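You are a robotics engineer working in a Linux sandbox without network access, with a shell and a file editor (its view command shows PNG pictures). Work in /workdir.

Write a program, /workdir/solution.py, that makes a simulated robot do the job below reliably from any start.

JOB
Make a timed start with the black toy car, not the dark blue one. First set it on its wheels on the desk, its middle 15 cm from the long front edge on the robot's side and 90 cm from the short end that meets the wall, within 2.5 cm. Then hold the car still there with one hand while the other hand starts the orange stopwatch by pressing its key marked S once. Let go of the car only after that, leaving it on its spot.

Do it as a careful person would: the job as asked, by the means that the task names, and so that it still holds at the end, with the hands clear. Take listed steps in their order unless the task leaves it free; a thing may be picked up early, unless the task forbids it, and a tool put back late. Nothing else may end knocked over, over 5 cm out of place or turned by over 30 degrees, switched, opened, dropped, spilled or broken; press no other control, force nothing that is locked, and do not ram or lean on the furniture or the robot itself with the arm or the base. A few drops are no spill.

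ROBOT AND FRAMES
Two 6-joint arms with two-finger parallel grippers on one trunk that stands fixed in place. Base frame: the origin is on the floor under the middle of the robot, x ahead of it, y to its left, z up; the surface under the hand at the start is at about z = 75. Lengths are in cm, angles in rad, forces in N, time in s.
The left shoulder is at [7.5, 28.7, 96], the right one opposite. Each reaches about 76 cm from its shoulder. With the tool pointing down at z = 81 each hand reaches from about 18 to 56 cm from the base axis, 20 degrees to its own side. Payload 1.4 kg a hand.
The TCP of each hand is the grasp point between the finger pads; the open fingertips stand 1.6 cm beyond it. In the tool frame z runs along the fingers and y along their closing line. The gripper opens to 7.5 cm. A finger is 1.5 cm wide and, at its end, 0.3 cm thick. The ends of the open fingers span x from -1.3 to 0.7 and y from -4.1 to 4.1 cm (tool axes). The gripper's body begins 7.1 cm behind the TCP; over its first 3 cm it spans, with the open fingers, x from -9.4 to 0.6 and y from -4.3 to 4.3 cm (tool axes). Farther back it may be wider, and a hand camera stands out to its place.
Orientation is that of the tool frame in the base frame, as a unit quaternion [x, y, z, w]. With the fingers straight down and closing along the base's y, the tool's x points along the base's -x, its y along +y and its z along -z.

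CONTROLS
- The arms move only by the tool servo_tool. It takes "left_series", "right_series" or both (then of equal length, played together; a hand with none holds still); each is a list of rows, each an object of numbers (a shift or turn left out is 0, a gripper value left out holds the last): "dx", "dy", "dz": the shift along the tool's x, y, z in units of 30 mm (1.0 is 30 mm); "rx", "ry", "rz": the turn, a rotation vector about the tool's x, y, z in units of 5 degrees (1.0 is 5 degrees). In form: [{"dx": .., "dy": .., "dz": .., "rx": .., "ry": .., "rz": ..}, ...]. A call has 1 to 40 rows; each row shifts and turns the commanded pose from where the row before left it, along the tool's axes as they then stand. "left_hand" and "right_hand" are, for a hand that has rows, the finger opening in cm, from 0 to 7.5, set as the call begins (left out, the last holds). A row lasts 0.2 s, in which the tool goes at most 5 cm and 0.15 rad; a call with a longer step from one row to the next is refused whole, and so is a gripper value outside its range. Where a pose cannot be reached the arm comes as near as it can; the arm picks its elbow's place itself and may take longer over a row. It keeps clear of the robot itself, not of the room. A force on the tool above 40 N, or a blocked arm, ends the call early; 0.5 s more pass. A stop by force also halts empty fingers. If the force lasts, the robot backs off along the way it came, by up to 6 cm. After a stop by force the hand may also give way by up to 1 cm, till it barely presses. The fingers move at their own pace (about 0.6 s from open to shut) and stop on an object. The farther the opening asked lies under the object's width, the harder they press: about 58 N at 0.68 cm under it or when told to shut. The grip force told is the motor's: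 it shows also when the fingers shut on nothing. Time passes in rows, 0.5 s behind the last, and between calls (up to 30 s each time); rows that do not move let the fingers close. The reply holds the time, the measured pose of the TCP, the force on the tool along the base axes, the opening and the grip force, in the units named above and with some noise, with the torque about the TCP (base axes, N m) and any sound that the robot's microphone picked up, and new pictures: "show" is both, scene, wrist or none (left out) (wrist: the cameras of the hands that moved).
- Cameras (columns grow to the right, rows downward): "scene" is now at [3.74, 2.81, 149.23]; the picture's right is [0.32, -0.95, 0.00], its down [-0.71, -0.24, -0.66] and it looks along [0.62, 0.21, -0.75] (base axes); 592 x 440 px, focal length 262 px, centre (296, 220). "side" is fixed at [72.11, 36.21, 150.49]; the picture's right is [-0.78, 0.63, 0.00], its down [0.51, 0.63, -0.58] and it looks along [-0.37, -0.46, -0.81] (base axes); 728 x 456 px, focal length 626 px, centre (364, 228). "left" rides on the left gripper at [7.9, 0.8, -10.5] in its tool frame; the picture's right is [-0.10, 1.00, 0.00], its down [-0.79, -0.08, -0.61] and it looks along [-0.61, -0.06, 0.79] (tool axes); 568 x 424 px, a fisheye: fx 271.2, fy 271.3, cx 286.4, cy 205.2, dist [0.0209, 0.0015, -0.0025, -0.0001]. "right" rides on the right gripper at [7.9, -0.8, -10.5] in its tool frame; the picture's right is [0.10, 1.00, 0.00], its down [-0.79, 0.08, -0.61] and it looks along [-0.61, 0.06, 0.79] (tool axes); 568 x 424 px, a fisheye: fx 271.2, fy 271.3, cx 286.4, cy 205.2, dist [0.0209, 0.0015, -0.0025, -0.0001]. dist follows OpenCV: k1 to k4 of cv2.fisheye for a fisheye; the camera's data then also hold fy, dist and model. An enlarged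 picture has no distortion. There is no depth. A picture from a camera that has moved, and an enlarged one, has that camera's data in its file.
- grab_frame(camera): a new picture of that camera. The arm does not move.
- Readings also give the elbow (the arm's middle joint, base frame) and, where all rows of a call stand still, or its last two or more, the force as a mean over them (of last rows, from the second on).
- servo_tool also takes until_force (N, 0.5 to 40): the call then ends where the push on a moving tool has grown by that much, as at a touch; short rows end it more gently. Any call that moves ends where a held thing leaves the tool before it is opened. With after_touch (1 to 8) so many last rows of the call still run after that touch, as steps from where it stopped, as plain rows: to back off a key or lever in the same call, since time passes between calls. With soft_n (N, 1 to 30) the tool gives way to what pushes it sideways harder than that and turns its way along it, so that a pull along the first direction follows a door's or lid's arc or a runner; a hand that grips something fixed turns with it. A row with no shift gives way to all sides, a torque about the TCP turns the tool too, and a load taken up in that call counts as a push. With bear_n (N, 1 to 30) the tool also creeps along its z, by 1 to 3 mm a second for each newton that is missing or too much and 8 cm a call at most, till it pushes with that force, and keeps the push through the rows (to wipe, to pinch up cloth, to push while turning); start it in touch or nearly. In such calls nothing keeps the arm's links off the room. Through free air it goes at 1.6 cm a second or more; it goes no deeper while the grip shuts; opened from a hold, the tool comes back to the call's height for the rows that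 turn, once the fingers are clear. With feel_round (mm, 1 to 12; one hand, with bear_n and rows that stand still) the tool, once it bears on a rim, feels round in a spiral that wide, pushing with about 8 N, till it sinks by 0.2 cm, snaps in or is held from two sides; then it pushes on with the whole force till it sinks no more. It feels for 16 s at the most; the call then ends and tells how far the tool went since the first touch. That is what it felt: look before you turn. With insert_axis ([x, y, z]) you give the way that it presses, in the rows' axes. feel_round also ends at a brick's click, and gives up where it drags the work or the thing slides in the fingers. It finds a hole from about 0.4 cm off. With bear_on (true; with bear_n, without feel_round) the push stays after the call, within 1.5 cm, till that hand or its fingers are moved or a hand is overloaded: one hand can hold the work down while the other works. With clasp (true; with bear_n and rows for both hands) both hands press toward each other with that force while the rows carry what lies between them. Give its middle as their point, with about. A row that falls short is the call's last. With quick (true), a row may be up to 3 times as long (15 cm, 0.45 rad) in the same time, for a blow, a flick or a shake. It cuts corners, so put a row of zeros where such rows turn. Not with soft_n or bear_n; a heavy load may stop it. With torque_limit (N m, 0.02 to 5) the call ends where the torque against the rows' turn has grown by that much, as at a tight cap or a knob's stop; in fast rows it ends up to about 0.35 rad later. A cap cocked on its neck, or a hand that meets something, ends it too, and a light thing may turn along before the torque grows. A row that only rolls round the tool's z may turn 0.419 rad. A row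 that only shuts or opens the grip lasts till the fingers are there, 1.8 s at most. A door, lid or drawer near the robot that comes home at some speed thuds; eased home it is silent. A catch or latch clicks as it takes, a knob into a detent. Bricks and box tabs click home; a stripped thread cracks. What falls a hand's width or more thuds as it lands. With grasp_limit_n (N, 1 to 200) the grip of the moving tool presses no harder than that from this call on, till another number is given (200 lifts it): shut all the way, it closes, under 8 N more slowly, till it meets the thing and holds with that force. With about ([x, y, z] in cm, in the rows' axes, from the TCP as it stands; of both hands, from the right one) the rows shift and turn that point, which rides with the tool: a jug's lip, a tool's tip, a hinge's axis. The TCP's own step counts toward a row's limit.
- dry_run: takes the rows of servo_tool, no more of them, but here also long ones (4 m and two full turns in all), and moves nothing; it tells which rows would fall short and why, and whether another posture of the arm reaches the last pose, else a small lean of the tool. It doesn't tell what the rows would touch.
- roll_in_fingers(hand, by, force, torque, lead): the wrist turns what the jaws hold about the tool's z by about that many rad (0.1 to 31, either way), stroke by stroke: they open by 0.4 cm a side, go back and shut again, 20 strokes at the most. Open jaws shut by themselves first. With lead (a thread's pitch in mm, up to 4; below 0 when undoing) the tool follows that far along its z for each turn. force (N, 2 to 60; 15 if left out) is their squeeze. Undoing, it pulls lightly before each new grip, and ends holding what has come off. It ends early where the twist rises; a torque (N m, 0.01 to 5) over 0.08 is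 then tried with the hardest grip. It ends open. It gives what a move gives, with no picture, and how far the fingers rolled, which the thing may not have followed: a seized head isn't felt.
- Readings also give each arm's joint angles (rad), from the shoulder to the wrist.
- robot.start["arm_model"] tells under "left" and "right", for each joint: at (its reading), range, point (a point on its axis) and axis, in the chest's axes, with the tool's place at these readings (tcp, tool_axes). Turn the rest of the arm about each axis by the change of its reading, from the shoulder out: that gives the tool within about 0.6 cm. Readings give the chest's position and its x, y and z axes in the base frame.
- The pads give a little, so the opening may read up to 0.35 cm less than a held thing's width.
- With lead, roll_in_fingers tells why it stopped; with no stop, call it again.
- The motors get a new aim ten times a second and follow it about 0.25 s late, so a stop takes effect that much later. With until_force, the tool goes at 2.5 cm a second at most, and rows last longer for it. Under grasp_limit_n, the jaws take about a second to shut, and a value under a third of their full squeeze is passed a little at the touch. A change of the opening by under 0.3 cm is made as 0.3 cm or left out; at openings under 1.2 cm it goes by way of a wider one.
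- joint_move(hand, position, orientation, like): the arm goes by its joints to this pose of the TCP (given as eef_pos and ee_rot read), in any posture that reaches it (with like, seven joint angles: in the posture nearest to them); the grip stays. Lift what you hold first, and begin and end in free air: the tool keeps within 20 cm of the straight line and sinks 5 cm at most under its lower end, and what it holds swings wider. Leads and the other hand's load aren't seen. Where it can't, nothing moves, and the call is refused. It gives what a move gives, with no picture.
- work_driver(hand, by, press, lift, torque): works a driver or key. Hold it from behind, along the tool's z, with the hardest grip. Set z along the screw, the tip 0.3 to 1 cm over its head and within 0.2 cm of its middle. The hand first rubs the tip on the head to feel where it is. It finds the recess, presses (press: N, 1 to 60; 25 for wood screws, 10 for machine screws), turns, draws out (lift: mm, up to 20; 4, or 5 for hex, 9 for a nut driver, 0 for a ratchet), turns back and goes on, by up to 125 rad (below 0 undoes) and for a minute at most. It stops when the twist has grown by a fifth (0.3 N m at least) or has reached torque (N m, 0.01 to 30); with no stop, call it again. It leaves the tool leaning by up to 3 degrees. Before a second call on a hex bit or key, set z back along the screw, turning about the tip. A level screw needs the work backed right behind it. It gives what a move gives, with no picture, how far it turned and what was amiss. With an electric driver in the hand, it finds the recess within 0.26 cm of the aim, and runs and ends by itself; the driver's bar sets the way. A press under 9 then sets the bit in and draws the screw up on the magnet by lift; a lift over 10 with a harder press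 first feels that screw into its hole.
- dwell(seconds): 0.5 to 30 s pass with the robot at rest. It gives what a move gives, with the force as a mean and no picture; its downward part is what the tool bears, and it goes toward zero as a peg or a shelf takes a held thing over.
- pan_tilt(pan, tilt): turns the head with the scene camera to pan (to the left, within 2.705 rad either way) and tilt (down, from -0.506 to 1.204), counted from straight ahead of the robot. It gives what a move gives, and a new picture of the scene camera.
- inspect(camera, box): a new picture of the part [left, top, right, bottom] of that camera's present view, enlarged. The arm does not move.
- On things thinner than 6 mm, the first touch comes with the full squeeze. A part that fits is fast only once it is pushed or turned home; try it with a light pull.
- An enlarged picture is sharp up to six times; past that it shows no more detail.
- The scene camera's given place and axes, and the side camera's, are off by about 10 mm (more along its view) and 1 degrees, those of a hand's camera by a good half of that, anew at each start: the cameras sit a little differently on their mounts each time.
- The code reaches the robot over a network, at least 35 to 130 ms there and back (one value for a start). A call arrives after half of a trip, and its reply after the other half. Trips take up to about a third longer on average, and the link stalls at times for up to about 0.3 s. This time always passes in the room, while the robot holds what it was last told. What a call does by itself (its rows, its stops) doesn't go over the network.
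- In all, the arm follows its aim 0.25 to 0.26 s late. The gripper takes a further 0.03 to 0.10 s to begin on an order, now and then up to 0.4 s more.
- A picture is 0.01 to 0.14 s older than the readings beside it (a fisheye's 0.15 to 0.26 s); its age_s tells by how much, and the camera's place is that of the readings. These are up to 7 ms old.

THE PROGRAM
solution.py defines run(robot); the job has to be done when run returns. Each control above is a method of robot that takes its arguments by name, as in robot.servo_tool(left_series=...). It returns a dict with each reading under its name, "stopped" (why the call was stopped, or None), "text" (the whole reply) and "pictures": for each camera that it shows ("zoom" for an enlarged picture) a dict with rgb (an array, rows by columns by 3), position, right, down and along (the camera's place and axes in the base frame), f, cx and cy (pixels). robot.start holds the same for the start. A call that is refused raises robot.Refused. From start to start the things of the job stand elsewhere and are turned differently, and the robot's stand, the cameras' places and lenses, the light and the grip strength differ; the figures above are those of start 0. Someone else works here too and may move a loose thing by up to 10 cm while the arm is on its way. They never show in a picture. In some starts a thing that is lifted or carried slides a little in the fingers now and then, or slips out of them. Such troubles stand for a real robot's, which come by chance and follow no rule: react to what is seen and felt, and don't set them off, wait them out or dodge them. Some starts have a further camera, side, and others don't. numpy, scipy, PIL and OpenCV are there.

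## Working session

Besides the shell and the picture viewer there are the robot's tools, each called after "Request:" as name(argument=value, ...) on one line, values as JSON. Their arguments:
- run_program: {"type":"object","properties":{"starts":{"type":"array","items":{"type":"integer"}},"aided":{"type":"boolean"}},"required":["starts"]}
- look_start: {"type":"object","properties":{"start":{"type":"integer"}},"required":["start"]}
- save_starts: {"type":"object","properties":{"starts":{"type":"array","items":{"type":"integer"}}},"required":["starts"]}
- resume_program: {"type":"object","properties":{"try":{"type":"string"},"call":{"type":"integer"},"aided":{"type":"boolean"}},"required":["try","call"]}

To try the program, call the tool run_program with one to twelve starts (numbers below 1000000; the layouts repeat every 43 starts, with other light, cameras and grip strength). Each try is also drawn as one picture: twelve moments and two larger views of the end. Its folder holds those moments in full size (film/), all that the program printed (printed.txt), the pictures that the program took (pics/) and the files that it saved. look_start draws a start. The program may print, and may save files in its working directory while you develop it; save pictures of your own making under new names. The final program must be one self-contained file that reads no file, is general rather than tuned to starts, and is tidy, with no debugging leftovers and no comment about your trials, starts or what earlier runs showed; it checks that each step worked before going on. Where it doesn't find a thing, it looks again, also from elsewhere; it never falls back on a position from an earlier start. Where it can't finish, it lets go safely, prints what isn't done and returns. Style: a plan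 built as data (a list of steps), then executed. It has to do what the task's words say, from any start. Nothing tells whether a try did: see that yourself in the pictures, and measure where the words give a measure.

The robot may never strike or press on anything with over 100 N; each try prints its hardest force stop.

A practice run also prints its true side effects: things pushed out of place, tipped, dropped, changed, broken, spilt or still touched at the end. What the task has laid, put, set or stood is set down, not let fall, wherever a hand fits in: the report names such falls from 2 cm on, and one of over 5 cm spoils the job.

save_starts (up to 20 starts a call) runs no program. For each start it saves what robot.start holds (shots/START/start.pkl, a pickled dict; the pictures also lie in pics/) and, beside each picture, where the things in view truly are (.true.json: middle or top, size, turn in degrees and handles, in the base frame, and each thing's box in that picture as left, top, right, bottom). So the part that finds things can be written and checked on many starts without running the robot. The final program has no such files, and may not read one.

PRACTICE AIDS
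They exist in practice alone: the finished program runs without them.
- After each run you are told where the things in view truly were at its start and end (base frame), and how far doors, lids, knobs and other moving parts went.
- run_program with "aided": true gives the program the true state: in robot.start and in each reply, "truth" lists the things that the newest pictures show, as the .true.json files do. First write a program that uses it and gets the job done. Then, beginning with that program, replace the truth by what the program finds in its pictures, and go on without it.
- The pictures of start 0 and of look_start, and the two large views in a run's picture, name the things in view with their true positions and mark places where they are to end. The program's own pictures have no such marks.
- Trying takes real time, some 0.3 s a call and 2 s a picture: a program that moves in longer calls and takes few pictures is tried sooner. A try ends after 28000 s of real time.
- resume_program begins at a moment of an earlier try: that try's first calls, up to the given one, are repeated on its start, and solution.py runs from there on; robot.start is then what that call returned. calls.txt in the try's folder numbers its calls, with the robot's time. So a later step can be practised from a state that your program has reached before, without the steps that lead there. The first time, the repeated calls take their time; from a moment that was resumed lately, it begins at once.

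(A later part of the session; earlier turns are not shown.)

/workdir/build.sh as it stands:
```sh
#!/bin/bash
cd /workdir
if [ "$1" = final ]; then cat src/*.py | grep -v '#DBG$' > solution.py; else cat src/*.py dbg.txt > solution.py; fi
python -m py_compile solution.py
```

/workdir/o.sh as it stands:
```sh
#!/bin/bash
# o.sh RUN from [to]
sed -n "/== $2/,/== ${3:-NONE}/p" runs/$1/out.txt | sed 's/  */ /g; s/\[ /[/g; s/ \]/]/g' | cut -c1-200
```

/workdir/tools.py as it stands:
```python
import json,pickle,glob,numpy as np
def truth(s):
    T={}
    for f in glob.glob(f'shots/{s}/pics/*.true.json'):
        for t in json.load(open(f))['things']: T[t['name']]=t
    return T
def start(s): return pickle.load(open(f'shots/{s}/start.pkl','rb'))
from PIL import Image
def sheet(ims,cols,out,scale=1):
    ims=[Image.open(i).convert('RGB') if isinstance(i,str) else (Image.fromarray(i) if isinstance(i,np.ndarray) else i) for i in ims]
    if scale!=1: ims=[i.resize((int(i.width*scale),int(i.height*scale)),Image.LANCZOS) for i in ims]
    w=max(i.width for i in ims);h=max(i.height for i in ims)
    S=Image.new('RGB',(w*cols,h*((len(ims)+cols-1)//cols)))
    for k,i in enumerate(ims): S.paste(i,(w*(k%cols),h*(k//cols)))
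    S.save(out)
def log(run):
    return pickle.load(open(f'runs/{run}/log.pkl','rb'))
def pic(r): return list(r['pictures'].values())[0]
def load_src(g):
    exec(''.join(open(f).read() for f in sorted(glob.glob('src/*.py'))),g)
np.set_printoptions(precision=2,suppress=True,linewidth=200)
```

```bash
cd /workdir && ./o.sh 011_start7 draw | grep -vE 'digits|candid|desk|^car|== (cl|su|fi|si)' | sed -n '1,14p;50,100p' | cut -c1-130; python - <<'E'
from tools import *
print(start(30)['left_joint angles'],start(30)['left_eef_pos'],start(30)['right_joint angles'])
E
```

```text
== draw_car_near 38.6
 look r fit 4.0/0 pinch [69.91 -26.69 82.43] cmd [-0.27 -0.17 -1.07] [0.2 0.7 0.] F [0.3, -0.3, 2.3]
 car#0 [66.64 -27.15] 299 q0.94 b0.07 err [0.5 -0.52] z 76.2 -62.0 0
 miss 2.8 [-1.41 0.36 -3.18] [117.98 0. -40.] [114.85 2.48 -37.48]
 look r fit 3.1/0 pinch [68.58 -26.27 79.13] cmd [-0.28 -0.22 -0.93] [0.1 0.5 0.3] F [-0.3, 0.0, 1.7]
 car#1 [66.66 -27.11] 299 q0.94 b0.06 err [0.52 -0.48] z 76.2 -62.0 0
 miss 2.8 [-0.04 -0. 0.19] [117.98 0. -40.] [117.59 0.24 -39.89]
 look r fit 2.1/9 pinch [68.14 -26.28 76.44] cmd [-1.95 -0.14 -2.28] [0.1 5.2 -0.7] F [4.4, 0.8, 1.0]
 car#2 [66.41 -26.96] 293 q0.96 b0.00 err [0.67 -0.32] z 76.1 -62.0 0
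 stride [-1. -0.] [0.14 0.22 -0.14] [121.15 -3.54 -44.64]
 look r fit 3.0/0 pinch [67.71 -26.29 80.02] cmd [0.3 -0.03 1.21] [0.2 -1.1 -0.1] F [0.0, 1.3, -3.0]
 car#3 [65.93 -27.1] 299 q0.95 b0.06 err [0.49 -0.46] z 76.2 -62.0 0
== grasp_car 69.7
 look r fit 5.8/0 pinch [65.01 -27.53 83.52] cmd [-0.13 -0.03 -0.71] [0. 0.6 -0.1] F [-9.2, -1.2, -0.4]
== draw_car_near 194.5
 look r fit 4.0/0 pinch [69.02 -27.6 82.58] cmd [-0.33 0.06 -1.19] [0.2 0.6 0.4] F [-1.4, -0.2, 1.7]
 car#15 [65.86 -27.34] 299 q0.93 b0.08 err [0.55 -0.46] z 76.2 -62.0 0
 miss 2.8 [-1.3 1.06 -3.33] [117.85 0. -40.] [113.88 2.44 -37.52]
 look r fit 3.0/0 pinch [67.85 -25.98 78.98] cmd [-0.4 -0.16 -0.92] [0.3 0.5 0.2] F [-1.7, 0.7, 1.5]
 car#16 [65.82 -27.34] 299 q0.94 b0.06 err [0.51 -0.46] z 76.2 -62.0 0
 miss 2.8 [-0.16 -0.5 0.34] [117.85 0. -40.] [118.52 -0.17 -39.83]
 look r fit 3.2/0 pinch [67.75 -26.53 79.39] cmd [-0.44 -0.08 -0.96] [0.2 0.8 0.1] F [0.6, 0.0, 1.9]
 car#17 [65.84 -27.35] 299 q0.94 b0.06 err [0.54 -0.47] z 76.2 -62.0 0
 miss 2.8 [-0.03 0.03 -0.07] [117.85 0. -40.] [117.83 0.21 -40.22]
 look r fit 2.2/9 pinch [67.87 -26.54 76.32] cmd [-0.98 -0.16 -2.] [-0.3 2.3 -0.2] F [0.7, 0.9, 3.0]
 car#18 [66.08 -27.32] 295 q0.97 b0.00 err [0.68 -0.34] z 76.2 -62.0 0
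 stride [0. 0.] [0.11 0.07 -0.07] [118.83 -1.24 -42.36]
 look r fit 3.2/0 pinch [67.5 -26.54 80.08] cmd [0.28 -0.03 1.09] [0.1 -0.9 -0.] F [-0.1, -1.1, -1.9]
 car#19 [65.72 -27.42] 299 q0.94 b0.06 err [0.52 -0.44] z 76.2 -62.0 0
== grasp_car 225.7
 look r fit 5.7/0 pinch [64.77 -27.6 83.06] cmd [-0.03 0.01 -0.34] [-0.2 0.1 0.1] F [-10.8, -1.2, -1.2]
 car#20 [65.73 -27.44] 299 q0.96 b0.06 err [0.53 -0.46] z 76.2 -62.0 0
 miss 2.6 [0.67 0.14 -4.28] [118.79 0. -8.] [118.41 -1.59 -9.47]
 look r fit 4.7/0 pinch [65.39 -27. 78.82] cmd [0.06 -0.22 -0.36] [0.3 0. 0.1] F [-8.4, -0.8, -0.1]
 car#21 [65.67 -27.43] 298 q0.96 b0.05 err [0.47 -0.45] z 76.2 -62.0 0
 miss 2.6 [-0.15 -0.45 -0.04] [118.03 0. -8.] [119.26 -1.17 -9.18]
 look r fit 4.8/0 pinch [65.37 -27.45 79.05] cmd [-0.25 -0.28 -0.66] [0. 0.7 0.1] F [-10.0, -0.8, -0.2]
 car#22 [65.69 -27.42] 298 q0.95 b0.05 err [0.48 -0.44] z 76.2 -62.0 0
 miss 2.6 [-0.05 0.01 -0.27] [118.22 0. -8.] [118. -0.64 -9.64]
FAILED the car stands too far off for a grasp
== draw_car_near 274.8
== grasp_car 274.8
 look r fit 7.2/0 pinch [64.97 -27.71 82.24] cmd [-0.18 -0.24 -0.79] [0.1 0.8 -0.2] F [-9.2, -2.8, -0.1]
 car#23 [65.14 -27.53] 298 q0.97 b0.08 err [0.13 0.36] z 76.2 -62.0 0
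 miss 2.6 [0.17 0.18 -3.21] [118.18 -20. -8.] [115.95 -19.39 -6.33]
 look r fit 5.1/0 pinch [64.82 -27.32 77.5] cmd [0.21 -0.28 0.59] [0.3 -0.6 0.] F [8.5, 1.9, -1.1]
 car#24 [65.09 -27.51] 298 q0.95 b0.13 err [0.08 0.38] z 76.2 -62.0 0
 miss 2.6 [0.27 -0.19 1.53] [118.36 -20. -8.] [118.16 -19.5 -6.68]
 look r fit 6.0/0 pinch [65.27 -27.42 79.32] cmd [0.06 -0.35 0.29] [0.4 -0.3 0.1] F [6.9, 1.3, -1.3]
 car#25 [65.11 -27.49] 298 q0.96 b0.13 err [0.11 0.4] z 76.2 -62.0 0
 miss 2.6 [-0.16 -0.08 -0.29] [117.71 -20. -8.] [118.21 -20.17 -8.18]
 look r fit 5.4/0 pinch [65.69 -27.48 78.] cmd [-0.43 -0.37 -1.18] [-0. 1.3 -0.2] F [0.0, -0.1, 1.3]
 car#26 [65.08 -27.5] 298 q0.96 b0.14 err [0.07 0.39] z 76.2 -62.0 0
 grasp miss [-0.61 -0.03 -1.57] 1.4315541934565728
FAILED the fingers did not come down beside the car
== draw_car_near 325.2
 look r fit 4.0/0 pinch [69.19 -27.29 82.65] cmd [-0.38 0.1 -1.26] [0.1 1.1 0.7] F [0.2, -0.3, 1.8]
 car#27 [65.85 -27.24] 299 q0.93 b0.08 err [0.52 -0.45] z 76.2 -62.0 0
 miss 2.8 [-1.49 0.86 -3.38] [117.95 0. -40.] [114.03 2.36 -37.91]
 look r fit 3.0/0 pinch [67.69 -25.77 79.07] cmd [-0.33 -0.15 -1.08] [-0. 0.9 0.2] F [0.3, 0.1, 2.2]
 car#28 [65.81 -27.21] 299 q0.94 b0.06 err [0.48 -0.42] z 76.2 -62.0 0
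 miss 2.8 [-0. -0.57 0.24] [117.95 0. -40.] [118.51 0.21 -39.85]
 look r fit 3.1/0 pinch [67.63 -26.27 79.11] cmd [-0.29 -0.26 -0.87] [0.1 0.4 0.2] F [-1.9, 0.6, 1.6]
 car#29 [65.81 -27.19] 299 q0.94 b0.06 err [0.47 -0.4] z 76.2 -62.0 0
 miss 2.8 [0.06 -0.08 0.2] [117.95 0. -40.] [117.91 0.2 -39.56]
[0.552, 0.284, 0.0, 1.58, 1.274, 1.574, 0.548] [31.18, 11.89, 95.93] [-0.583, 0.08, 0.0, 1.627, 1.429, 1.581, -0.585]
```

```bash
cd /workdir && wc -l src/*.py dbg.txt build.sh o.sh && cat src/f_hand.py
```

```text
  146 src/a_base.py
   94 src/b_desk.py
  154 src/c_map.py
  143 src/d_things.py
  104 src/e_clutter.py
  269 src/f_hand.py
  441 src/g_job.py
   45 dbg.txt
    4 build.sh
    3 o.sh
 1403 total


# ---------------------------------------------------------------- the robot

def tool_axes(stance):
    """A stance is (yaw, lean, slope): the fingers point down, lean toward yaw, and close along a sloped line."""
    stance = np.asarray(stance, float)
    rotation = Rotation.from_euler("ZXY", stance.reshape(-1, 3)[:, [0, 2, 1]] * [1, 1, -1])
    return (rotation.as_matrix() * [-1, 1, -1]).reshape(stance.shape + (3,))


def stance_of(axes):
    return Rotation.from_matrix(axes * [-1, 1, -1]).as_euler("ZXY")[[0, 2, 1]] * [1, -1, 1]


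def tilt_and_twist(axes):
    """The fingers' tilt from straight down (a level rotation vector) and, third, the yaw that is left."""
    tilt = unit(np.cross(-UP, axes[:, 2])) * np.arccos(np.clip(-axes[2, 2], -1, 1))
    return tilt + stance_of(turn(-tilt) @ axes)[0] * UP


def stances(yaws, leans, slopes):
    """Every combination; the yaws are in radians, the leans and slopes in degrees."""
    return np.array(list(itertools.product(wrapped(np.asarray(yaws)), np.radians(leans), np.radians(slopes))))


def finger(opening, side):
    """A finger's corners in the tool frame, four to a cross-section, from its flat end back."""
    sections = [(1.6, -0.8, 0.3), (-1.4, -3.4, 0.9), (-4.5, -6.0, 2.3), (-7.1, -6.0, 2.3)]
    corners = [(x, y, z) for z, back, thick in sections for x in (back, 0.7) for y in (0.0, thick)]
    return (np.array(corners) + [0, opening / 2, 0]) * [1, side, 1]


GRIPPER_BODY = np.array(list(itertools.product((-9.4, -4.4, 0.6), (-4.6, 0, 4.6), (-6.4, -10.0))))
WRIST_AND_CAMERA = np.array(list(itertools.product((-8, -1), (-4, 4), (-15, -20)))
                            + list(itertools.product((5, 10), (-2, 2), (-10, -13))), float)


def hand_points(opening):
    return np.vstack([finger(opening, 1), finger(opening, -1), GRIPPER_BODY, WRIST_AND_CAMERA])


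class Rig:
    """The robot and its newest readings."""

    def __init__(self, robot):
        self.robot, self.readings = robot, dict(robot.start)

    def call(self, control, **arguments):
        try:
            reply = getattr(self.robot, control)(**arguments)
        except self.robot.Refused as refusal:
            raise Unfinished(f"{control} was refused: {refusal}") from refusal
        self.readings.update(reply)
        dbg_call(control, arguments, reply)  #DBG
        return reply

    def view(self, control, **arguments):
        return View(next(iter(self.call(control, **arguments)["pictures"].values())))

    def zoom(self, camera, view, point, focal):
        """An enlarged picture around a point, given a present view of that camera."""
        size = np.array(view.rgb.shape[1::-1])
        half = size / 2 * view.focal[0] / focal
        middle = np.clip(view.project(point), half, size - half)
        return self.view("inspect", camera=camera, box=[int(v) for v in np.r_[middle - half, middle + half]])


class Hand:
    """An arm with its gripper and camera. Its poses are those of the grain map, as its camera last found them."""

    STRETCH, BEND, ROLL = 51.1, 1.5, 2.04  # the limits of what _posture tells

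    def __init__(self, rig, name):
        self.rig, self.name = rig, name
        self.side = 1 if name == "left" else -1
        self.base = np.array([6.0, 30.0 * self.side, rig.readings["chest position"][2]])
        self.offset, self.skew = np.zeros(3), np.eye(3)  # from the pose as read to the true pose
        self.located = False
        self.command = tcp, axes = self._read()
        view = View(rig.robot.start["pictures"][name])
        self.camera = view.at((view.place - tcp) @ axes, axes.T @ view.axes)  # in the tool frame
        self.sighted = False
        self.heard = ""

    def _read(self):
        readings = self.rig.readings
        return (np.array(readings[f"{self.name}_eef_pos"], float),
                Rotation.from_quat(readings[f"{self.name}_ee_rot"]).as_matrix())

    @property
    def opening(self):
        return self.rig.readings[f"{self.name}_gripper_width"]

    @property
    def axes(self):
        return self.skew @ self._read()[1]

    @property
    def stance(self):
        return stance_of(self.axes)

    def where(self, points=(0, 0, 0)):
        """Where points of the tool frame are."""
        return self._read()[0] + self.offset + np.asarray(points, float) @ self.axes.T

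    def bearing(self, xy):
        return np.arctan2(xy[1] - self.base[1], xy[0] - self.base[0])

    def _as_read(self, point, place, stance):
        """The TCP's pose, in the terms of the readings, that puts a tool point at place."""
        axes = tool_axes(stance)
        return place - axes @ point - self.offset, self.skew.T @ axes

    def _posture(self, tcp, axes):
        """How far a pose stretches the arm, and bends and rolls the wrist."""
        x, z = axes[..., 0], axes[..., 2]
        wrist = tcp - 16.63 * z - 4.4 * x
        outward = unit((wrist - self.base) * [1, 1, 0])
        across = np.cross(UP, outward)
        link = unit(z - (z * across).sum(-1, keepdims=True) * across)
        arm = wrist - 7.4 * link - self.base - 2 * outward
        stretch = np.linalg.norm(arm, axis=-1)
        forearm = np.arctan2(arm[..., 2], (arm * outward).sum(-1)) - np.arccos(np.minimum(stretch / 51.6, 1))
        bend = forearm - np.arctan2(link[..., 2], (link * outward).sum(-1))
        unrolled = np.cross(across, link)
        return stretch, bend, np.arctan2((np.cross(unrolled, x) * z).sum(-1), (unrolled * x).sum(-1))

    def spare_reach(self, point, place, stance):
        """How much farther the arm could stretch with a tool point at place; below 0 if it can't get there."""
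        stretch, bend, roll = self._posture(*self._as_read(point, place, stance))
        return np.minimum.reduce([self.STRETCH - stretch, 50 * (self.BEND - bend), 50 * (self.ROLL - np.abs(roll))])

    def _reachable(self, tcp, axes):
        """A nearby pose that is within the arm's limits."""
        for _ in range(150):
            stretch, bend, roll = self._posture(tcp, axes)
            outward = np.r_[heading(self.bearing(tcp)), 0]
            if abs(roll) > self.ROLL:
                axes = axes @ turn(-0.01 * np.sign(roll) * UP)
            elif bend > self.BEND:
                axes = turn(0.01 * np.cross(outward, UP)) @ axes
            elif stretch > self.STRETCH:
                tcp = tcp - (stretch - self.STRETCH + 0.02) * outward
            else:
                break
        return tcp, axes

    def miss(self, point, place, stance):
        """How far a tool point is from place, or from as near to it as the arm gets."""
        tcp, axes = self._reachable(*self._as_read(point, place, stance))
        return tcp + self.offset + self.skew @ axes @ point - self.where(point)

    # ------------------------------------------------------------ moving

    def _play(self, rows, end, **options):
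        """Runs rows that take the command to end. After a stop or a shortfall it lies where the arm is."""
        for first in range(0, len(rows), 40):
            reply = self.rig.call("servo_tool", **{f"{self.name}_series": rows[first:first + 40]}, **options)
            self.heard += str(reply.get("heard", ""))
            if reply["stopped"] or "out of reach" in reply["text"]:
                self.command = self._read()
                if reply["stopped"] or distance(self.command[0], end[0]) > 4:
                    raise Unfinished(f"the {self.name} arm {reply['stopped'] or 'fell short'}")
                return
        self.command = end

    def _follow(self, poses, pace):
        """Commands the TCP straight through these poses at pace cm a row, and lets the arm settle."""
        path = [self.command]
        for tcp, axes in poses:
            start, begin = path[-1][0], tilt_and_twist(path[-1][1])
            change = tilt_and_twist(axes) - begin
            count = int(max(distance(tcp, start) / pace, np.abs(change).sum() / min(0.05 * pace, 0.12))) + 1
            for share in np.arange(1, count + 1) / count:
                angles = begin + share * change
                turned = turn(angles * [1, 1, 0]) @ tool_axes([angles[2], 0, 0])
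                path.append(self._reachable(start + share * (tcp - start), turned))
        rows = []
        for (here, held), (there, turned) in zip(path, path[1:]):
            row = np.r_[(there - here) @ held / 3, np.degrees(turn_vector(held.T @ turned)) / 5]
            rows.append(dict(zip(("dx", "dy", "dz", "rx", "ry", "rz"), row.tolist())))
        self._play(rows + [{}] * 2, path[-1])

    def move(self, point, place, stance, pace):
        """Commands a tool point to place."""
        self._follow([self._as_read(point, place, stance)], pace)

    def trim(self, point, place, stance, hop=True):
        """Adds what is still missing to the command. A hop makes the joints' friction act as it did before."""
        (tcp, axes), (now, held) = self._reachable(*self._as_read(point, place, stance)), self._read()
        tcp, axes = self.command[0] + tcp - now, axes @ held.T @ self.command[1]
        aside = np.r_[1.5 * heading(self.bearing(tcp) - self.side * np.pi / 2), 2.5]
        self._follow([(tcp + aside, axes)] * hop + [(tcp, axes)], 0.6)

    def push_down(self, by):
        self._follow([(self.command[0] - by * UP, self.command[1])], 0.4)

    def ease(self):
        """Takes the strain out of the arm."""
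        self._follow([self._read()], 0.4)

    def rise(self, by, pace):
        """Takes the strain out of the arm and lifts the hand, in one motion."""
        tcp, axes = self._read()
        self._follow([(tcp, axes), (tcp + by * UP, axes)], pace)

    def grip(self, opening, force=200):
        self._play([{}] * 5, self.command, grasp_limit_n=force, **{f"{self.name}_hand": opening})

    def park(self):
        self.offset, self.skew, self.located = np.zeros(3), np.eye(3), False
        self.move(np.zeros(3), [20, 46 * self.side, DESK_Z + 25], (0.84 * self.side, 0, 0), 3.0)

    # ------------------------------------------------------------ seeing

    def _mounted(self, view):
        return view.at(self.where(self.camera.place), self.axes @ self.camera.axes)

    def zoom(self, point, focal):
        return self._mounted(self.rig.zoom(self.name, self._mounted(self.camera), point, focal))

    def unhidden(self, view):
        """The pixels that the gripper leaves free."""
        fingers = [finger(self.opening, side) for side in (1, -1)]
        hulls = [GRIPPER_BODY] + [f[:8] for f in fingers] + [f[4:] for f in fingers]
        return cv2.dilate(outline(view, [self.where(h) for h in hulls]), disc(4)) == 0

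    def look(self, grain_map):
        """A new picture, placed on the map, and its free pixels. It renews the arm's errors."""
        view = self._mounted(self.rig.view("grab_frame", camera=self.name))
        free = self.unhidden(view)
        lever = self.camera.place @ self.camera.axes
        spread = np.block([[0.05 * np.eye(3), np.zeros((3, 3))], [0.05 * np.cross(np.eye(3), lever).T, 1.3 * np.eye(3)]])
        for share in (0.4, 1.0) if self.located else (1.0,):
            found = grain_map.locate(view, free & bare_desk(view), share * spread)
            self.located = found is not None
            if self.located:
                self.skew = found.axes @ view.axes.T @ self.skew
                self.offset = found.place - found.axes @ lever - self._read()[0]
                break
        dbg_look(self, grain_map)  #DBG
        return found or view, free

    def sight_fingertips(self):
        """Finds how the camera sits on the gripper, if the open fingertips stand out against the desk."""
        tips = np.array([(0.58, side * (self.opening / 2 + 0.15), 1.4) for side in (-1, 1)])
        view = self.rig.zoom(self.name, self.camera, tips.mean(0), 580).at(self.camera.place, self.camera.axes)
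        pixels = [fingertip_pixel(view, near) for near in view.project(tips)]
        if None not in pixels:
            usual = np.r_[[0.01] * 3, [0.6] * 3]
            error = least_squares(lambda p: np.r_[(view.nudged(p * usual).project(tips) - pixels).ravel(), p],
                                  np.zeros(6)).x
            note("mount", self.name, error * usual)  #DBG
            if np.abs(error).max() < 4:
                self.camera, self.sighted = self.camera.nudged(error * usual), True


def fingertip_pixel(view, near):
    """The point of a dark wedge that reaches up to about this pixel, or None."""
    left, upper = np.maximum(near.astype(int) - [70, 90], 0)
    red = blur(view.rgb[upper:upper + 220, left:left + 140, 0], 1.0)
    dark = cv2.morphologyEx(np.uint8(red < np.percentile(red, [5, 70]).mean()), cv2.MORPH_OPEN, disc(3))
    labels = ndimage.label(dark)[0]
    dark = np.isin(labels, labels[-1]) & (labels > 0)
    top = int(dark.any(1).argmax())
    if not 5 < top < len(dark) - 20 or not 18 < dark[top + 20].sum() < 45:
        return None
    return left + np.nonzero(dark[top:top + 5])[1].mean(), upper + top
```

```bash
cd /workdir && cat src/g_job.py
```

```text
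# ---------------------------------------------------------------- the job

MAP_LOW, MAP_HIGH = (15, -60), (100, 60)
HEAD_LOOKS = [[(0.5, 0.9), (-0.55, 0.9), (0.0, 1.0)],
              [(0.8, 0.7), (-0.8, 0.7), (0.3, 1.1), (-0.3, 1.1), (0.05, 0.95)]]
ROOF_EDGES = both_sides([(-0.35, 1.0, 1.93)])  # in the car's own axes
HOOK = np.array([-0.5, 0.55, 0.3])  # the tool point that goes to the roof's edge
PINCH = np.array([0.0, 0.0, 1.3])  # the tool point that goes to the car's middle
PRESSING_POINT = np.array([0.45, 0.0, 1.6])  # the tool point that goes to the key
JAWS_OPEN, GRIP_FORCE, HOLD_FORCE = 5.6, 20, 10
TIP_CLEARANCE = 0.45  # of the fingertips over the desk, in a grasp
CARRY_HEIGHT = 2.0
HOOK_PUSH = 2.5  # how far the command lies beyond the roof; the stretched arm yields about 1 cm a newton


# How the car sits in the hand: the pinch's height over the wheels, the car's yaw from the hand's, the hand's tilt.
Hold = namedtuple("Hold", "height turn tilt")


class Job:
    """What is known of the desk and the things on it, and the steps that act on them."""

    def __init__(self, robot):
        self.rig = Rig(robot)
        self.hands = [Hand(self.rig, "left"), Hand(self.rig, "right")]
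        self.head_looks = itertools.cycle(HEAD_LOOKS)
        self.presser = self.holder = self.head_view = self.desk = self.grain = self.clutter = None
        self.car = self.watch = None  # x, y, yaw
        self.hold = None
        self.not_the_car = []
        self.started = False

    # ------------------------------------------------------------ looking

    def head_zoom(self, xy, focal):
        zoom = self.rig.zoom("scene", self.head_view, above_desk(xy[:2]), focal)
        return zoom.nudged(self.desk.mount)

    @staticmethod
    def withdraw(hand):
        if hand.where()[2] < DESK_Z + 6:
            hand.rise(4, 0.6)
        if hand.where()[2] < DESK_Z + 12:
            hand.rise(DESK_Z + 15 - hand.where()[2], 2.0)
        hand.park()

    def clear_hands(self):
        """Takes both hands to the sides; a held car is first lowered to the desk and let go."""
        for hand in sorted(self.hands, key=lambda h: h is self.holder):
            if hand is self.holder and self.hold and hand.opening > 1.0:
                drop = hand.where(PINCH)[2] - DESK_Z - self.hold.height
                if drop > 0.6:
                    hand.push_down(drop + 0.3)
                hand.grip(JAWS_OPEN)
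            if hand is self.holder:
                self.hold = None
            self.withdraw(hand)

    def survey_desk(self):
        views = [self.rig.view("pan_tilt", pan=pan, tilt=tilt) for pan, tilt in next(self.head_looks)]
        self.desk = Desk(views)
        if not self.desk.trusted:
            raise Unfinished("the desk's edges were not found")
        self.head_view = views[-1].nudged(self.desk.mount)
        dbg_desk(self)  #DBG

    def find_things(self):
        tiles = [self.head_zoom((x, y), 1050) for x in (38, 66) for y in (-35, 0, 35)]
        self.grain = GrainMap(tiles, MAP_LOW, MAP_HIGH)
        self.clutter = Clutter(tiles, MAP_LOW, MAP_HIGH)
        self.car, self.watch = self.pick_car(self.clutter), self.pick_watch(tiles)
        for hand, y in itertools.product(self.hands, (8, 30)):
            if self.car is None or self.watch is None:
                hand.move(PINCH, above_desk((46, y * hand.side), 22), (-1.2 * hand.side, 0, 0.35 * hand.side), 3.0)
                view, free = hand.look(self.grain)
                hand.park()
                if self.car is None:
                    self.car = self.pick_car(Clutter([view], MAP_LOW, MAP_HIGH), view, free)
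                if self.watch is None:
                    self.watch = self.pick_watch([view], free)
        if self.car is None or self.watch is None:
            raise Unfinished(f"the {'black car' if self.car is None else 'stopwatch'} was not found")
        self.clutter.measure(self.car)
        self.presser, self.holder = self.hands if self.watch[1] > self.desk.spot[1] else self.hands[::-1]
        dbg_things(self)  #DBG
        self.stopwatch_runs(lambda: self.head_zoom(self.watch, 1500))  #DBG

    def pick_car(self, clutter, view=None, free=None):
        """The pose of the candidate that is most like a car without being blue."""
        found = []
        candidates = [(score, guess) for score, guess in clutter.car_candidates()
                      if self.desk.measure(guess)[0] > 3 and min(distance(guess[:2], h.base[:2]) for h in self.hands) < 80]
        for score, guess in candidates[:8]:
            pose, quality, blue = fit_car(view or self.head_zoom(guess, 1400), guess, free)
            note("candidate", pose, "s%.2f q%.2f b%.2f" % (score, quality, blue))  #DBG
            if quality > 0.6 and blue < BLUE_PAINT:
                doubts = sum(distance(pose[:2], xy) < 3 for xy in self.not_the_car)
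                found.append((score + quality - 0.25 * doubts, pose))
                if found[-1][0] > 1.8:
                    break
        return max(found, key=lambda f: f[0])[1] if found else None

    def pick_watch(self, views, free=None):
        grid = Grid(MAP_LOW, MAP_HIGH, 0.3)
        pose, likeness = max((find_watch(view, grid, free) for view in views), key=lambda f: f[1])
        return pose if likeness > 0.75 else None

    def see_car(self, hand):
        """Renews the car's pose with a hand's camera."""
        view, free = hand.look(self.grain)
        pose, quality, blue = fit_car(view, self.car, free)
        dbg_car(self, hand, view, free, pose, quality, blue)  #DBG
        if quality < 0.6:
            pose = self.pick_car(Clutter([view], self.car[:2] - 18, self.car[:2] + 18), view, free)
        if pose is None or distance(pose[:2], self.car[:2]) > 3.5:
            self.not_the_car.append(self.car[:2])
            raise Unfinished("the black car is not where it was")
        self.car = pose

    def see_watch(self, hand):
        """Renews the stopwatch's pose with a hand's camera."""
        view, free = hand.look(self.grain)
        pose, likeness = fit_watch(view, self.watch, free)
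        dbg_watch(self, hand, view, free, pose, likeness)  #DBG
        if likeness < 0.75:
            pose = self.pick_watch([view], free)
        if pose is None or distance(pose[:2], self.watch[:2]) > 3.5:
            self.watch = self.watch if pose is None else pose
            raise Unfinished("the stopwatch is not where it was")
        self.watch = pose

    def sight_fingertips(self):
        places = Grid((34, -40), (48, 40), 2.0).points(8.0).reshape(-1, 3)
        for hand in (self.presser, self.holder):
            merit = np.minimum(self.clutter.room(places), 10) - 0.1 * np.abs(places[:, 1] - 20 * hand.side)
            for yaw in (1.0, -1.0, 0.0):
                if not hand.sighted:
                    self.travel(hand, PINCH, places[merit.argmax()], (yaw * hand.side, 0, 0))
                    hand.grip(7.5)
                    hand.sight_fingertips()
            if not hand.sighted:
                raise Unfinished(f"the {hand.name} fingertips were not seen")
            if hand is self.presser:
                hand.park()

    # ------------------------------------------------------------ moving

    def travel(self, hand, point, place, stance):
        """Takes a free hand to a place, high enough for whatever stands on the way."""
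        way = np.linspace(hand.where(point), place, 20)
        height = max(DESK_Z + min(self.clutter.top(way, 8).max(), 16) + 5, place[2] + 3)
        if way[0, 2] < height - 2:
            hand.rise(height - way[0, 2], 2.0)
        hand.move(point, np.r_[place[:2], height], stance, 2.5)
        hand.move(point, place, stance, 1.5)

    @staticmethod
    def home_in(hand, see, aim, stages):
        """Comes down on a thing by (height, tolerance) stages; aim gives the tool point, its place and the stance."""
        for height, tolerance in stages:
            for attempt in range(8):
                point, place, stance = aim()
                miss = hand.miss(point, place + height * UP, stance)
                note("  miss", height, miss, np.degrees(stance), np.degrees(hand.stance))  #DBG
                if np.linalg.norm(miss) < tolerance * (1 + attempt / 8):
                    break
                hand.trim(point, place + height * UP, stance)
                see(hand)
            else:
                raise Unfinished(f"the {hand.name} hand did not get to its place")

    # ------------------------------------------------------------ the car

    def rate_grasps(self, xy, spare):
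        """Stances for a grasp across the car if it stood at xy, their heights, and their costs."""
        options = stances([self.car[2], self.car[2] + np.pi], (-20, -10, 0, 10, 20), (-8, 0, 8))
        axes = tool_axes(options)
        points = (hand_points(JAWS_OPEN) - PINCH) @ axes.transpose(0, 2, 1)
        heights = TIP_CLEARANCE - points[..., 2].min(1)
        places = above_desk(xy)[..., None, :] + heights[:, None] * UP
        jaws = placed([(x, y, 0) for x in (-1.5, 1.5) for y in (-3.4, 3.4)], [0, 0, self.car[2]])
        fits = self.holder.spare_reach(PINCH, places, options) > spare
        fits &= self.clutter.room(above_desk(xy)[..., None, :] + jaws).min(-1, keepdims=True) > 0.6 * spare
        return options, heights, np.where(fits, (options[:, 1] / 0.35) ** 2 + (options[:, 2] / 0.12) ** 2, np.inf)

    def least_cramped(self, hand, point, place, options, costs):
        """The index of the stance with the least cost, counting how near the hand comes to other things."""
        points = place + (hand_points(hand.opening) - point) @ tool_axes(options).transpose(0, 2, 1)
        costs = costs + self.clutter.intrusion(points[:, 32:])
        if not np.isfinite(costs.min()):
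            raise Unfinished(f"the {hand.name} hand cannot reach there")
        return int(costs.argmin())

    def can_grasp(self, xy, spare):
        return self.rate_grasps(xy, spare)[2].min(-1) < np.inf

    def slide_route(self):
        """The way from the car to a place where the hand can grasp it."""
        grid = Grid(self.car[:2] - 28, self.car[:2] + 29, 1.0)
        cells, base = grid.points()[..., :2], self.holder.base[:2]
        room = self.clutter.room(above_desk(cells)[..., None, :] + placed(CAR_BODY, [0, 0, self.car[2]])).min(-1)
        room *= distance(cells, base) < max(distance(self.car[:2], base) + 0.5, 70)
        return Route(grid, self.can_grasp(cells, 2.8) & (room > 2.2), room)

    def far_roof_edge(self):
        edges = placed(ROOF_EDGES, self.car)
        return edges[distance(edges, self.holder.base).argmax()]

    def hook_stance(self, flank, place, yaw):
        """The steepest stance near this yaw that gets the fingers' flank to a place and clears other things."""
        hand = self.holder
        options = stances(hand.bearing(place) - hand.side * np.arange(1.5, 2.15, 0.05), [0], hand.side * np.arange(40, 71))
        costs = (4 * np.maximum(1.0 - hand.spare_reach(flank, place, options), 0) + 3 * np.abs(options[:, 2])
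                 + np.abs(wrapped(2 * (options[:, 0] - yaw))))
        return options[self.least_cramped(hand, flank, place, options, costs)]

    def draw_car_near(self):
        """If the car stands too far off or too cramped for a grasp, slides it with the fingers laid over its roof."""
        hand, yaw = self.holder, self.car[2]
        if self.can_grasp(self.car[:2], 1.0):
            return
        flank = HOOK * [1, -hand.side, 1]
        hand.grip(0.0)
        self.travel(hand, flank, self.far_roof_edge() + 6 * UP, self.hook_stance(flank, self.far_roof_edge(), yaw))
        self.see_car(hand)
        yaw = self.car[2]
        stance = self.hook_stance(flank, self.far_roof_edge(), yaw)
        self.home_in(hand, self.see_car, lambda: (flank, self.far_roof_edge(), stance), [(2.8, 0.5)])
        edge_to_middle = (above_desk(self.car[:2]) - self.far_roof_edge()) @ turn(yaw * UP)
        hand.trim(flank, self.far_roof_edge(), stance, hop=False)
        for _ in range(20):
            stride = self.slide_route().ahead(self.car, 3.0)[0] - self.car[:2]
            place = hand.where(flank) + np.r_[stride, 0]
            lead = np.r_[0.7 * unit(stride) - 0.9 * heading(hand.bearing(place)), -HOOK_PUSH]
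            hand.move(flank, place + lead, self.hook_stance(flank, place, yaw), 0.5)
            view, free = hand.look(self.grain)
            self.car[2] += wrapped(2 * (hand.stance[0] - self.car[2])) / 2
            self.car[:2] = (hand.where(flank) + turn(self.car[2] * UP) @ edge_to_middle)[:2]
            seen, quality, _ = fit_car(view, self.car, free)
            dbg_car(self, hand, view, free, seen, quality, 0)  #DBG
            note("  stride", stride, seen - self.car, np.degrees(hand.stance))  #DBG
            if quality < 0.5 or distance(seen[:2], self.car[:2]) > 2.0 or self.can_grasp(self.car[:2], 2.0):
                break
        hand.rise(5, 0.6)
        self.see_car(hand)

    def grasp_car(self):
        hand = self.holder
        options, heights, costs = self.rate_grasps(self.car[:2], 0.3)
        choice = self.least_cramped(hand, PINCH, above_desk(self.car[:2], 1.0), options, costs)
        stance, height = options[choice], heights[choice]

        def aim():
            stance[0] += wrapped(2 * (self.car[2] - stance[0])) / 2
            return PINCH, above_desk(self.car[:2], height), stance

        self.travel(hand, PINCH, above_desk(self.car[:2], 7), stance)
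        hand.grip(JAWS_OPEN)
        self.see_car(hand)
        self.home_in(hand, self.see_car, aim, [(2.6, 0.4)])
        if hand.spare_reach(*aim()) < -0.3 or not self.can_grasp(self.car[:2], 0.0):
            raise Unfinished("the car stands too far off for a grasp")
        hand.trim(*aim(), hop=False)
        self.see_car(hand)
        miss = hand.miss(*aim())
        note("  grasp miss", miss, height)  #DBG
        if abs(miss[2]) > 0.4 or np.linalg.norm(miss) > 0.9:
            raise Unfinished("the fingers did not come down beside the car")
        self.hold = Hold(hand.where(PINCH)[2] - DESK_Z, self.car[2] - stance[0], hand.stance[1:])
        hand.grip(0.0, GRIP_FORCE)
        self.check_grip()

    def check_grip(self):
        note("  grip", self.holder.opening, self.rig.readings[self.holder.name + "_grip_force"], *map(_G["T"].get("black toy car", {}).get, ("centre", "tilt")))  #DBG
        if not CAR_WIDTH - 0.8 < self.holder.opening < CAR_WIDTH + 0.4:
            raise Unfinished("the car is not between the fingers")

    def pressing_stance(self, avoid):
        """A stance for the key that keeps the camera on the display's side and the hand away from these points."""
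        hand, key = self.presser, placed(KEY_S, self.watch)
        options = stances(np.radians(np.arange(-180, 180, 15)), (12, 25), (-10, 0, 10))
        points = key + (hand_points(0.0) - PRESSING_POINT) @ tool_axes(options).transpose(0, 2, 1)
        gap = distance(points[:, :, None], avoid).min((1, 2))
        costs = (np.abs(wrapped(options[:, 0] - self.watch[2] + np.pi / 2)) + 4 * np.abs(options[:, 1:]).sum(1)
                 + np.maximum(7 - gap, 0))
        costs[hand.spare_reach(PRESSING_POINT, key + 5 * UP, options) < 3] = np.inf
        return options[self.least_cramped(hand, PRESSING_POINT, key, options, costs)]

    def carry_car(self):
        """Carries the car low and round other things, turning the hand so as to leave room at the stopwatch."""
        hand, spot = self.holder, above_desk(self.desk.spot, self.hold.height + CARRY_HEIGHT)
        options = stances(np.radians(np.arange(-180, 180, 10)), *np.degrees(self.hold.tilt)[:, None])
        points = spot + (hand_points(CAR_WIDTH) - PINCH) @ tool_axes(options).transpose(0, 2, 1)
        gap = distance(points[..., :2], self.watch[:2]).min(1)
        costs = np.abs(options[:, 0] - hand.stance[0]) + np.maximum(18 - gap, 0)
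        costs[hand.spare_reach(PINCH, spot, options) < 3] = np.inf
        final = options[self.least_cramped(hand, PINCH, spot, options, costs)]
        grid = Grid(self.desk.spot - [10, 50], self.desk.spot + [45, 50], 1.0)
        cells = grid.points()[..., :2]
        route = Route(grid, distance(cells, self.desk.spot) < 0.5, self.clutter.room(cells) - CAR_LENGTH / 2 - 1)
        place, stance, arrived = np.r_[self.car[:2], spot[2]], hand.stance, False
        for _ in range(20):
            hand.move(PINCH, place, stance, 1.0)
            self.check_grip()
            hand.look(self.grain)
            if arrived:
                break
            place[:2], arrived = route.ahead(place, 8.0)
        hand.move(PINCH, spot, final, 2.0)
        self.check_grip()
        hand.look(self.grain)

    def set_car_down(self):
        """Stands the car on its spot and keeps hold of it. A light grip lets it settle on all four wheels."""
        hand = self.holder
        place, stance = above_desk(self.desk.spot, self.hold.height), np.r_[hand.stance[0], self.hold.tilt]
        for _ in range(4):
            self.home_in(hand, lambda h: h.look(self.grain), lambda: (PINCH, place, stance), [(1.2, 0.5)])
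            hand.push_down(hand.where(PINCH)[2] - place[2] + 0.8)
            self.check_grip()
            self.car = np.r_[hand.where(PINCH)[:2], hand.stance[0] + self.hold.turn]
            self.see_car(hand)
            if distance(self.car[:2], self.desk.spot) < 0.7:
                break
            place[:2] += self.desk.spot - self.car[:2]
            hand.rise(2.0, 0.5)
        else:
            raise Unfinished("the car did not come to stand on its spot")
        hand.grip(0.0, 2)
        hand.push_down(1.0)
        self.see_car(hand)  #DBG
        hand.ease()
        hand.grip(0.0, HOLD_FORCE)
        self.check_car_held_on_spot()

    def check_car_held_on_spot(self):
        self.check_grip()
        self.see_car(self.holder)
        if (distance(self.car[:2], self.desk.spot) > SPOT_TOLERANCE - 1
                or self.holder.where(PINCH)[2] > DESK_Z + self.hold.height + 0.6):
            raise Unfinished("the car is not standing on its spot")

    # ------------------------------------------------------------ the stopwatch

    def stopwatch_runs(self, picture):
        earlier = picture()
        self.rig.call("dwell", seconds=1.3)
        return digits_change(earlier, picture(), self.watch)

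    def aim_at_key(self):
        """Brings the free hand's shut fingertips to just over the key marked S."""
        hand = self.presser
        if self.started:
            return
        self.withdraw(hand)
        found = self.pick_watch([self.head_zoom(self.watch, 1050)])
        self.watch = self.watch if found is None else found
        stance = self.pressing_stance(self.holder.where(hand_points(CAR_WIDTH)))
        hand.grip(0.0)
        self.travel(hand, PRESSING_POINT, placed(KEY_S, self.watch) + 7 * UP, stance)
        self.see_watch(hand)
        self.home_in(hand, self.see_watch, lambda: (PRESSING_POINT, placed(KEY_S, self.watch), stance),
                     [(3.0, 1.0), (1.0, 0.25)])

    def press_key(self):
        """One press: the fingers only go deeper until the key clicks or the display runs, and then lift."""
        hand = self.presser
        if self.started:
            return
        self.check_car_held_on_spot()
        hand.heard = ""
        for extra in (1.0, 0.7, 0.7, 1.0, 1.0, 1.2):
            self.see_watch(hand)
            miss = hand.where(PRESSING_POINT) - placed(KEY_S, self.watch)
            if np.linalg.norm(miss[:2]) > 0.7:
                break
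            hand.push_down(max(miss[2], 0) + extra)
            self.started = "click" in hand.heard or self.stopwatch_runs(lambda: hand.zoom(above_desk(self.watch[:2], 2), 800))
            note("PRESS", extra, hand.heard, _G["T"].get("stopwatch start-stop key", {}).get("now"))  #DBG
            if self.started:
                break
        hand.rise(6, 1.0)
        self.see_watch(hand), self.stopwatch_runs(lambda: hand.zoom(above_desk(self.watch[:2], 2), 800))  #DBG
        if not self.started:
            raise Unfinished("the stopwatch did not start")

    def check_result(self):
        pose, quality, _ = fit_car(self.head_zoom(self.car, 1400), self.car)
        note("final", self.desk.measure(pose), quality)  #DBG
        if quality < 0.5 or distance(pose[:2], self.desk.spot) > SPOT_TOLERANCE:
            raise Unfinished("the car is not on its spot")

    def check_stopwatch(self):
        if not self.stopwatch_runs(lambda: self.head_zoom(self.watch, 1500)):
            raise Unfinished("the display is not seen to run")


# ---------------------------------------------------------------- the plan

Step = namedtuple("Step", "aim act retry_from")
PLAN = [
    Step("clear the view of the desk", Job.clear_hands, 0),
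    Step("measure the desk", Job.survey_desk, 1),
    Step("find the black car and the stopwatch", Job.find_things, 0),
    Step("sight the fingertips", Job.sight_fingertips, 0),
    Step("bring the car within grasp", Job.draw_car_near, 0),
    Step("grasp the car", Job.grasp_car, 0),
    Step("carry the car to its spot", Job.carry_car, 0),
    Step("set the car on its wheels and hold it", Job.set_car_down, 0),
    Step("aim the other hand at the key S", Job.aim_at_key, 8),
    Step("start the stopwatch", Job.press_key, 8),
    Step("let go of the car and clear the hands", Job.clear_hands, 10),
    Step("see that the car is on its spot", Job.check_result, 0),
    Step("see that the stopwatch runs", Job.check_stopwatch, 12),
]
TRIES_PER_STEP = 5


def run(robot):
    job, setbacks, index = Job(robot), Counter(), 0
    while index < len(PLAN):
        step = PLAN[index]
        note("==", step.act.__name__, job.rig.readings["clock"])  #DBG
        try:
            step.act(job)
            index += 1
        except Unfinished as trouble:
            print(f"Could not {step.aim}: {trouble}.")
            note("FAILED", trouble)  #DBG
            setbacks[index] += 1
            if setbacks[index] == TRIES_PER_STEP:
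                with contextlib.suppress(Unfinished):
                    job.clear_hands()
                print("Not done:", "; ".join(left.aim for left in PLAN[index:]))
                dbg_end(job)  #DBG
                return
            index = step.retry_from
    print("The car stands on its spot and the stopwatch runs.")
    dbg_end(job)  #DBG
```

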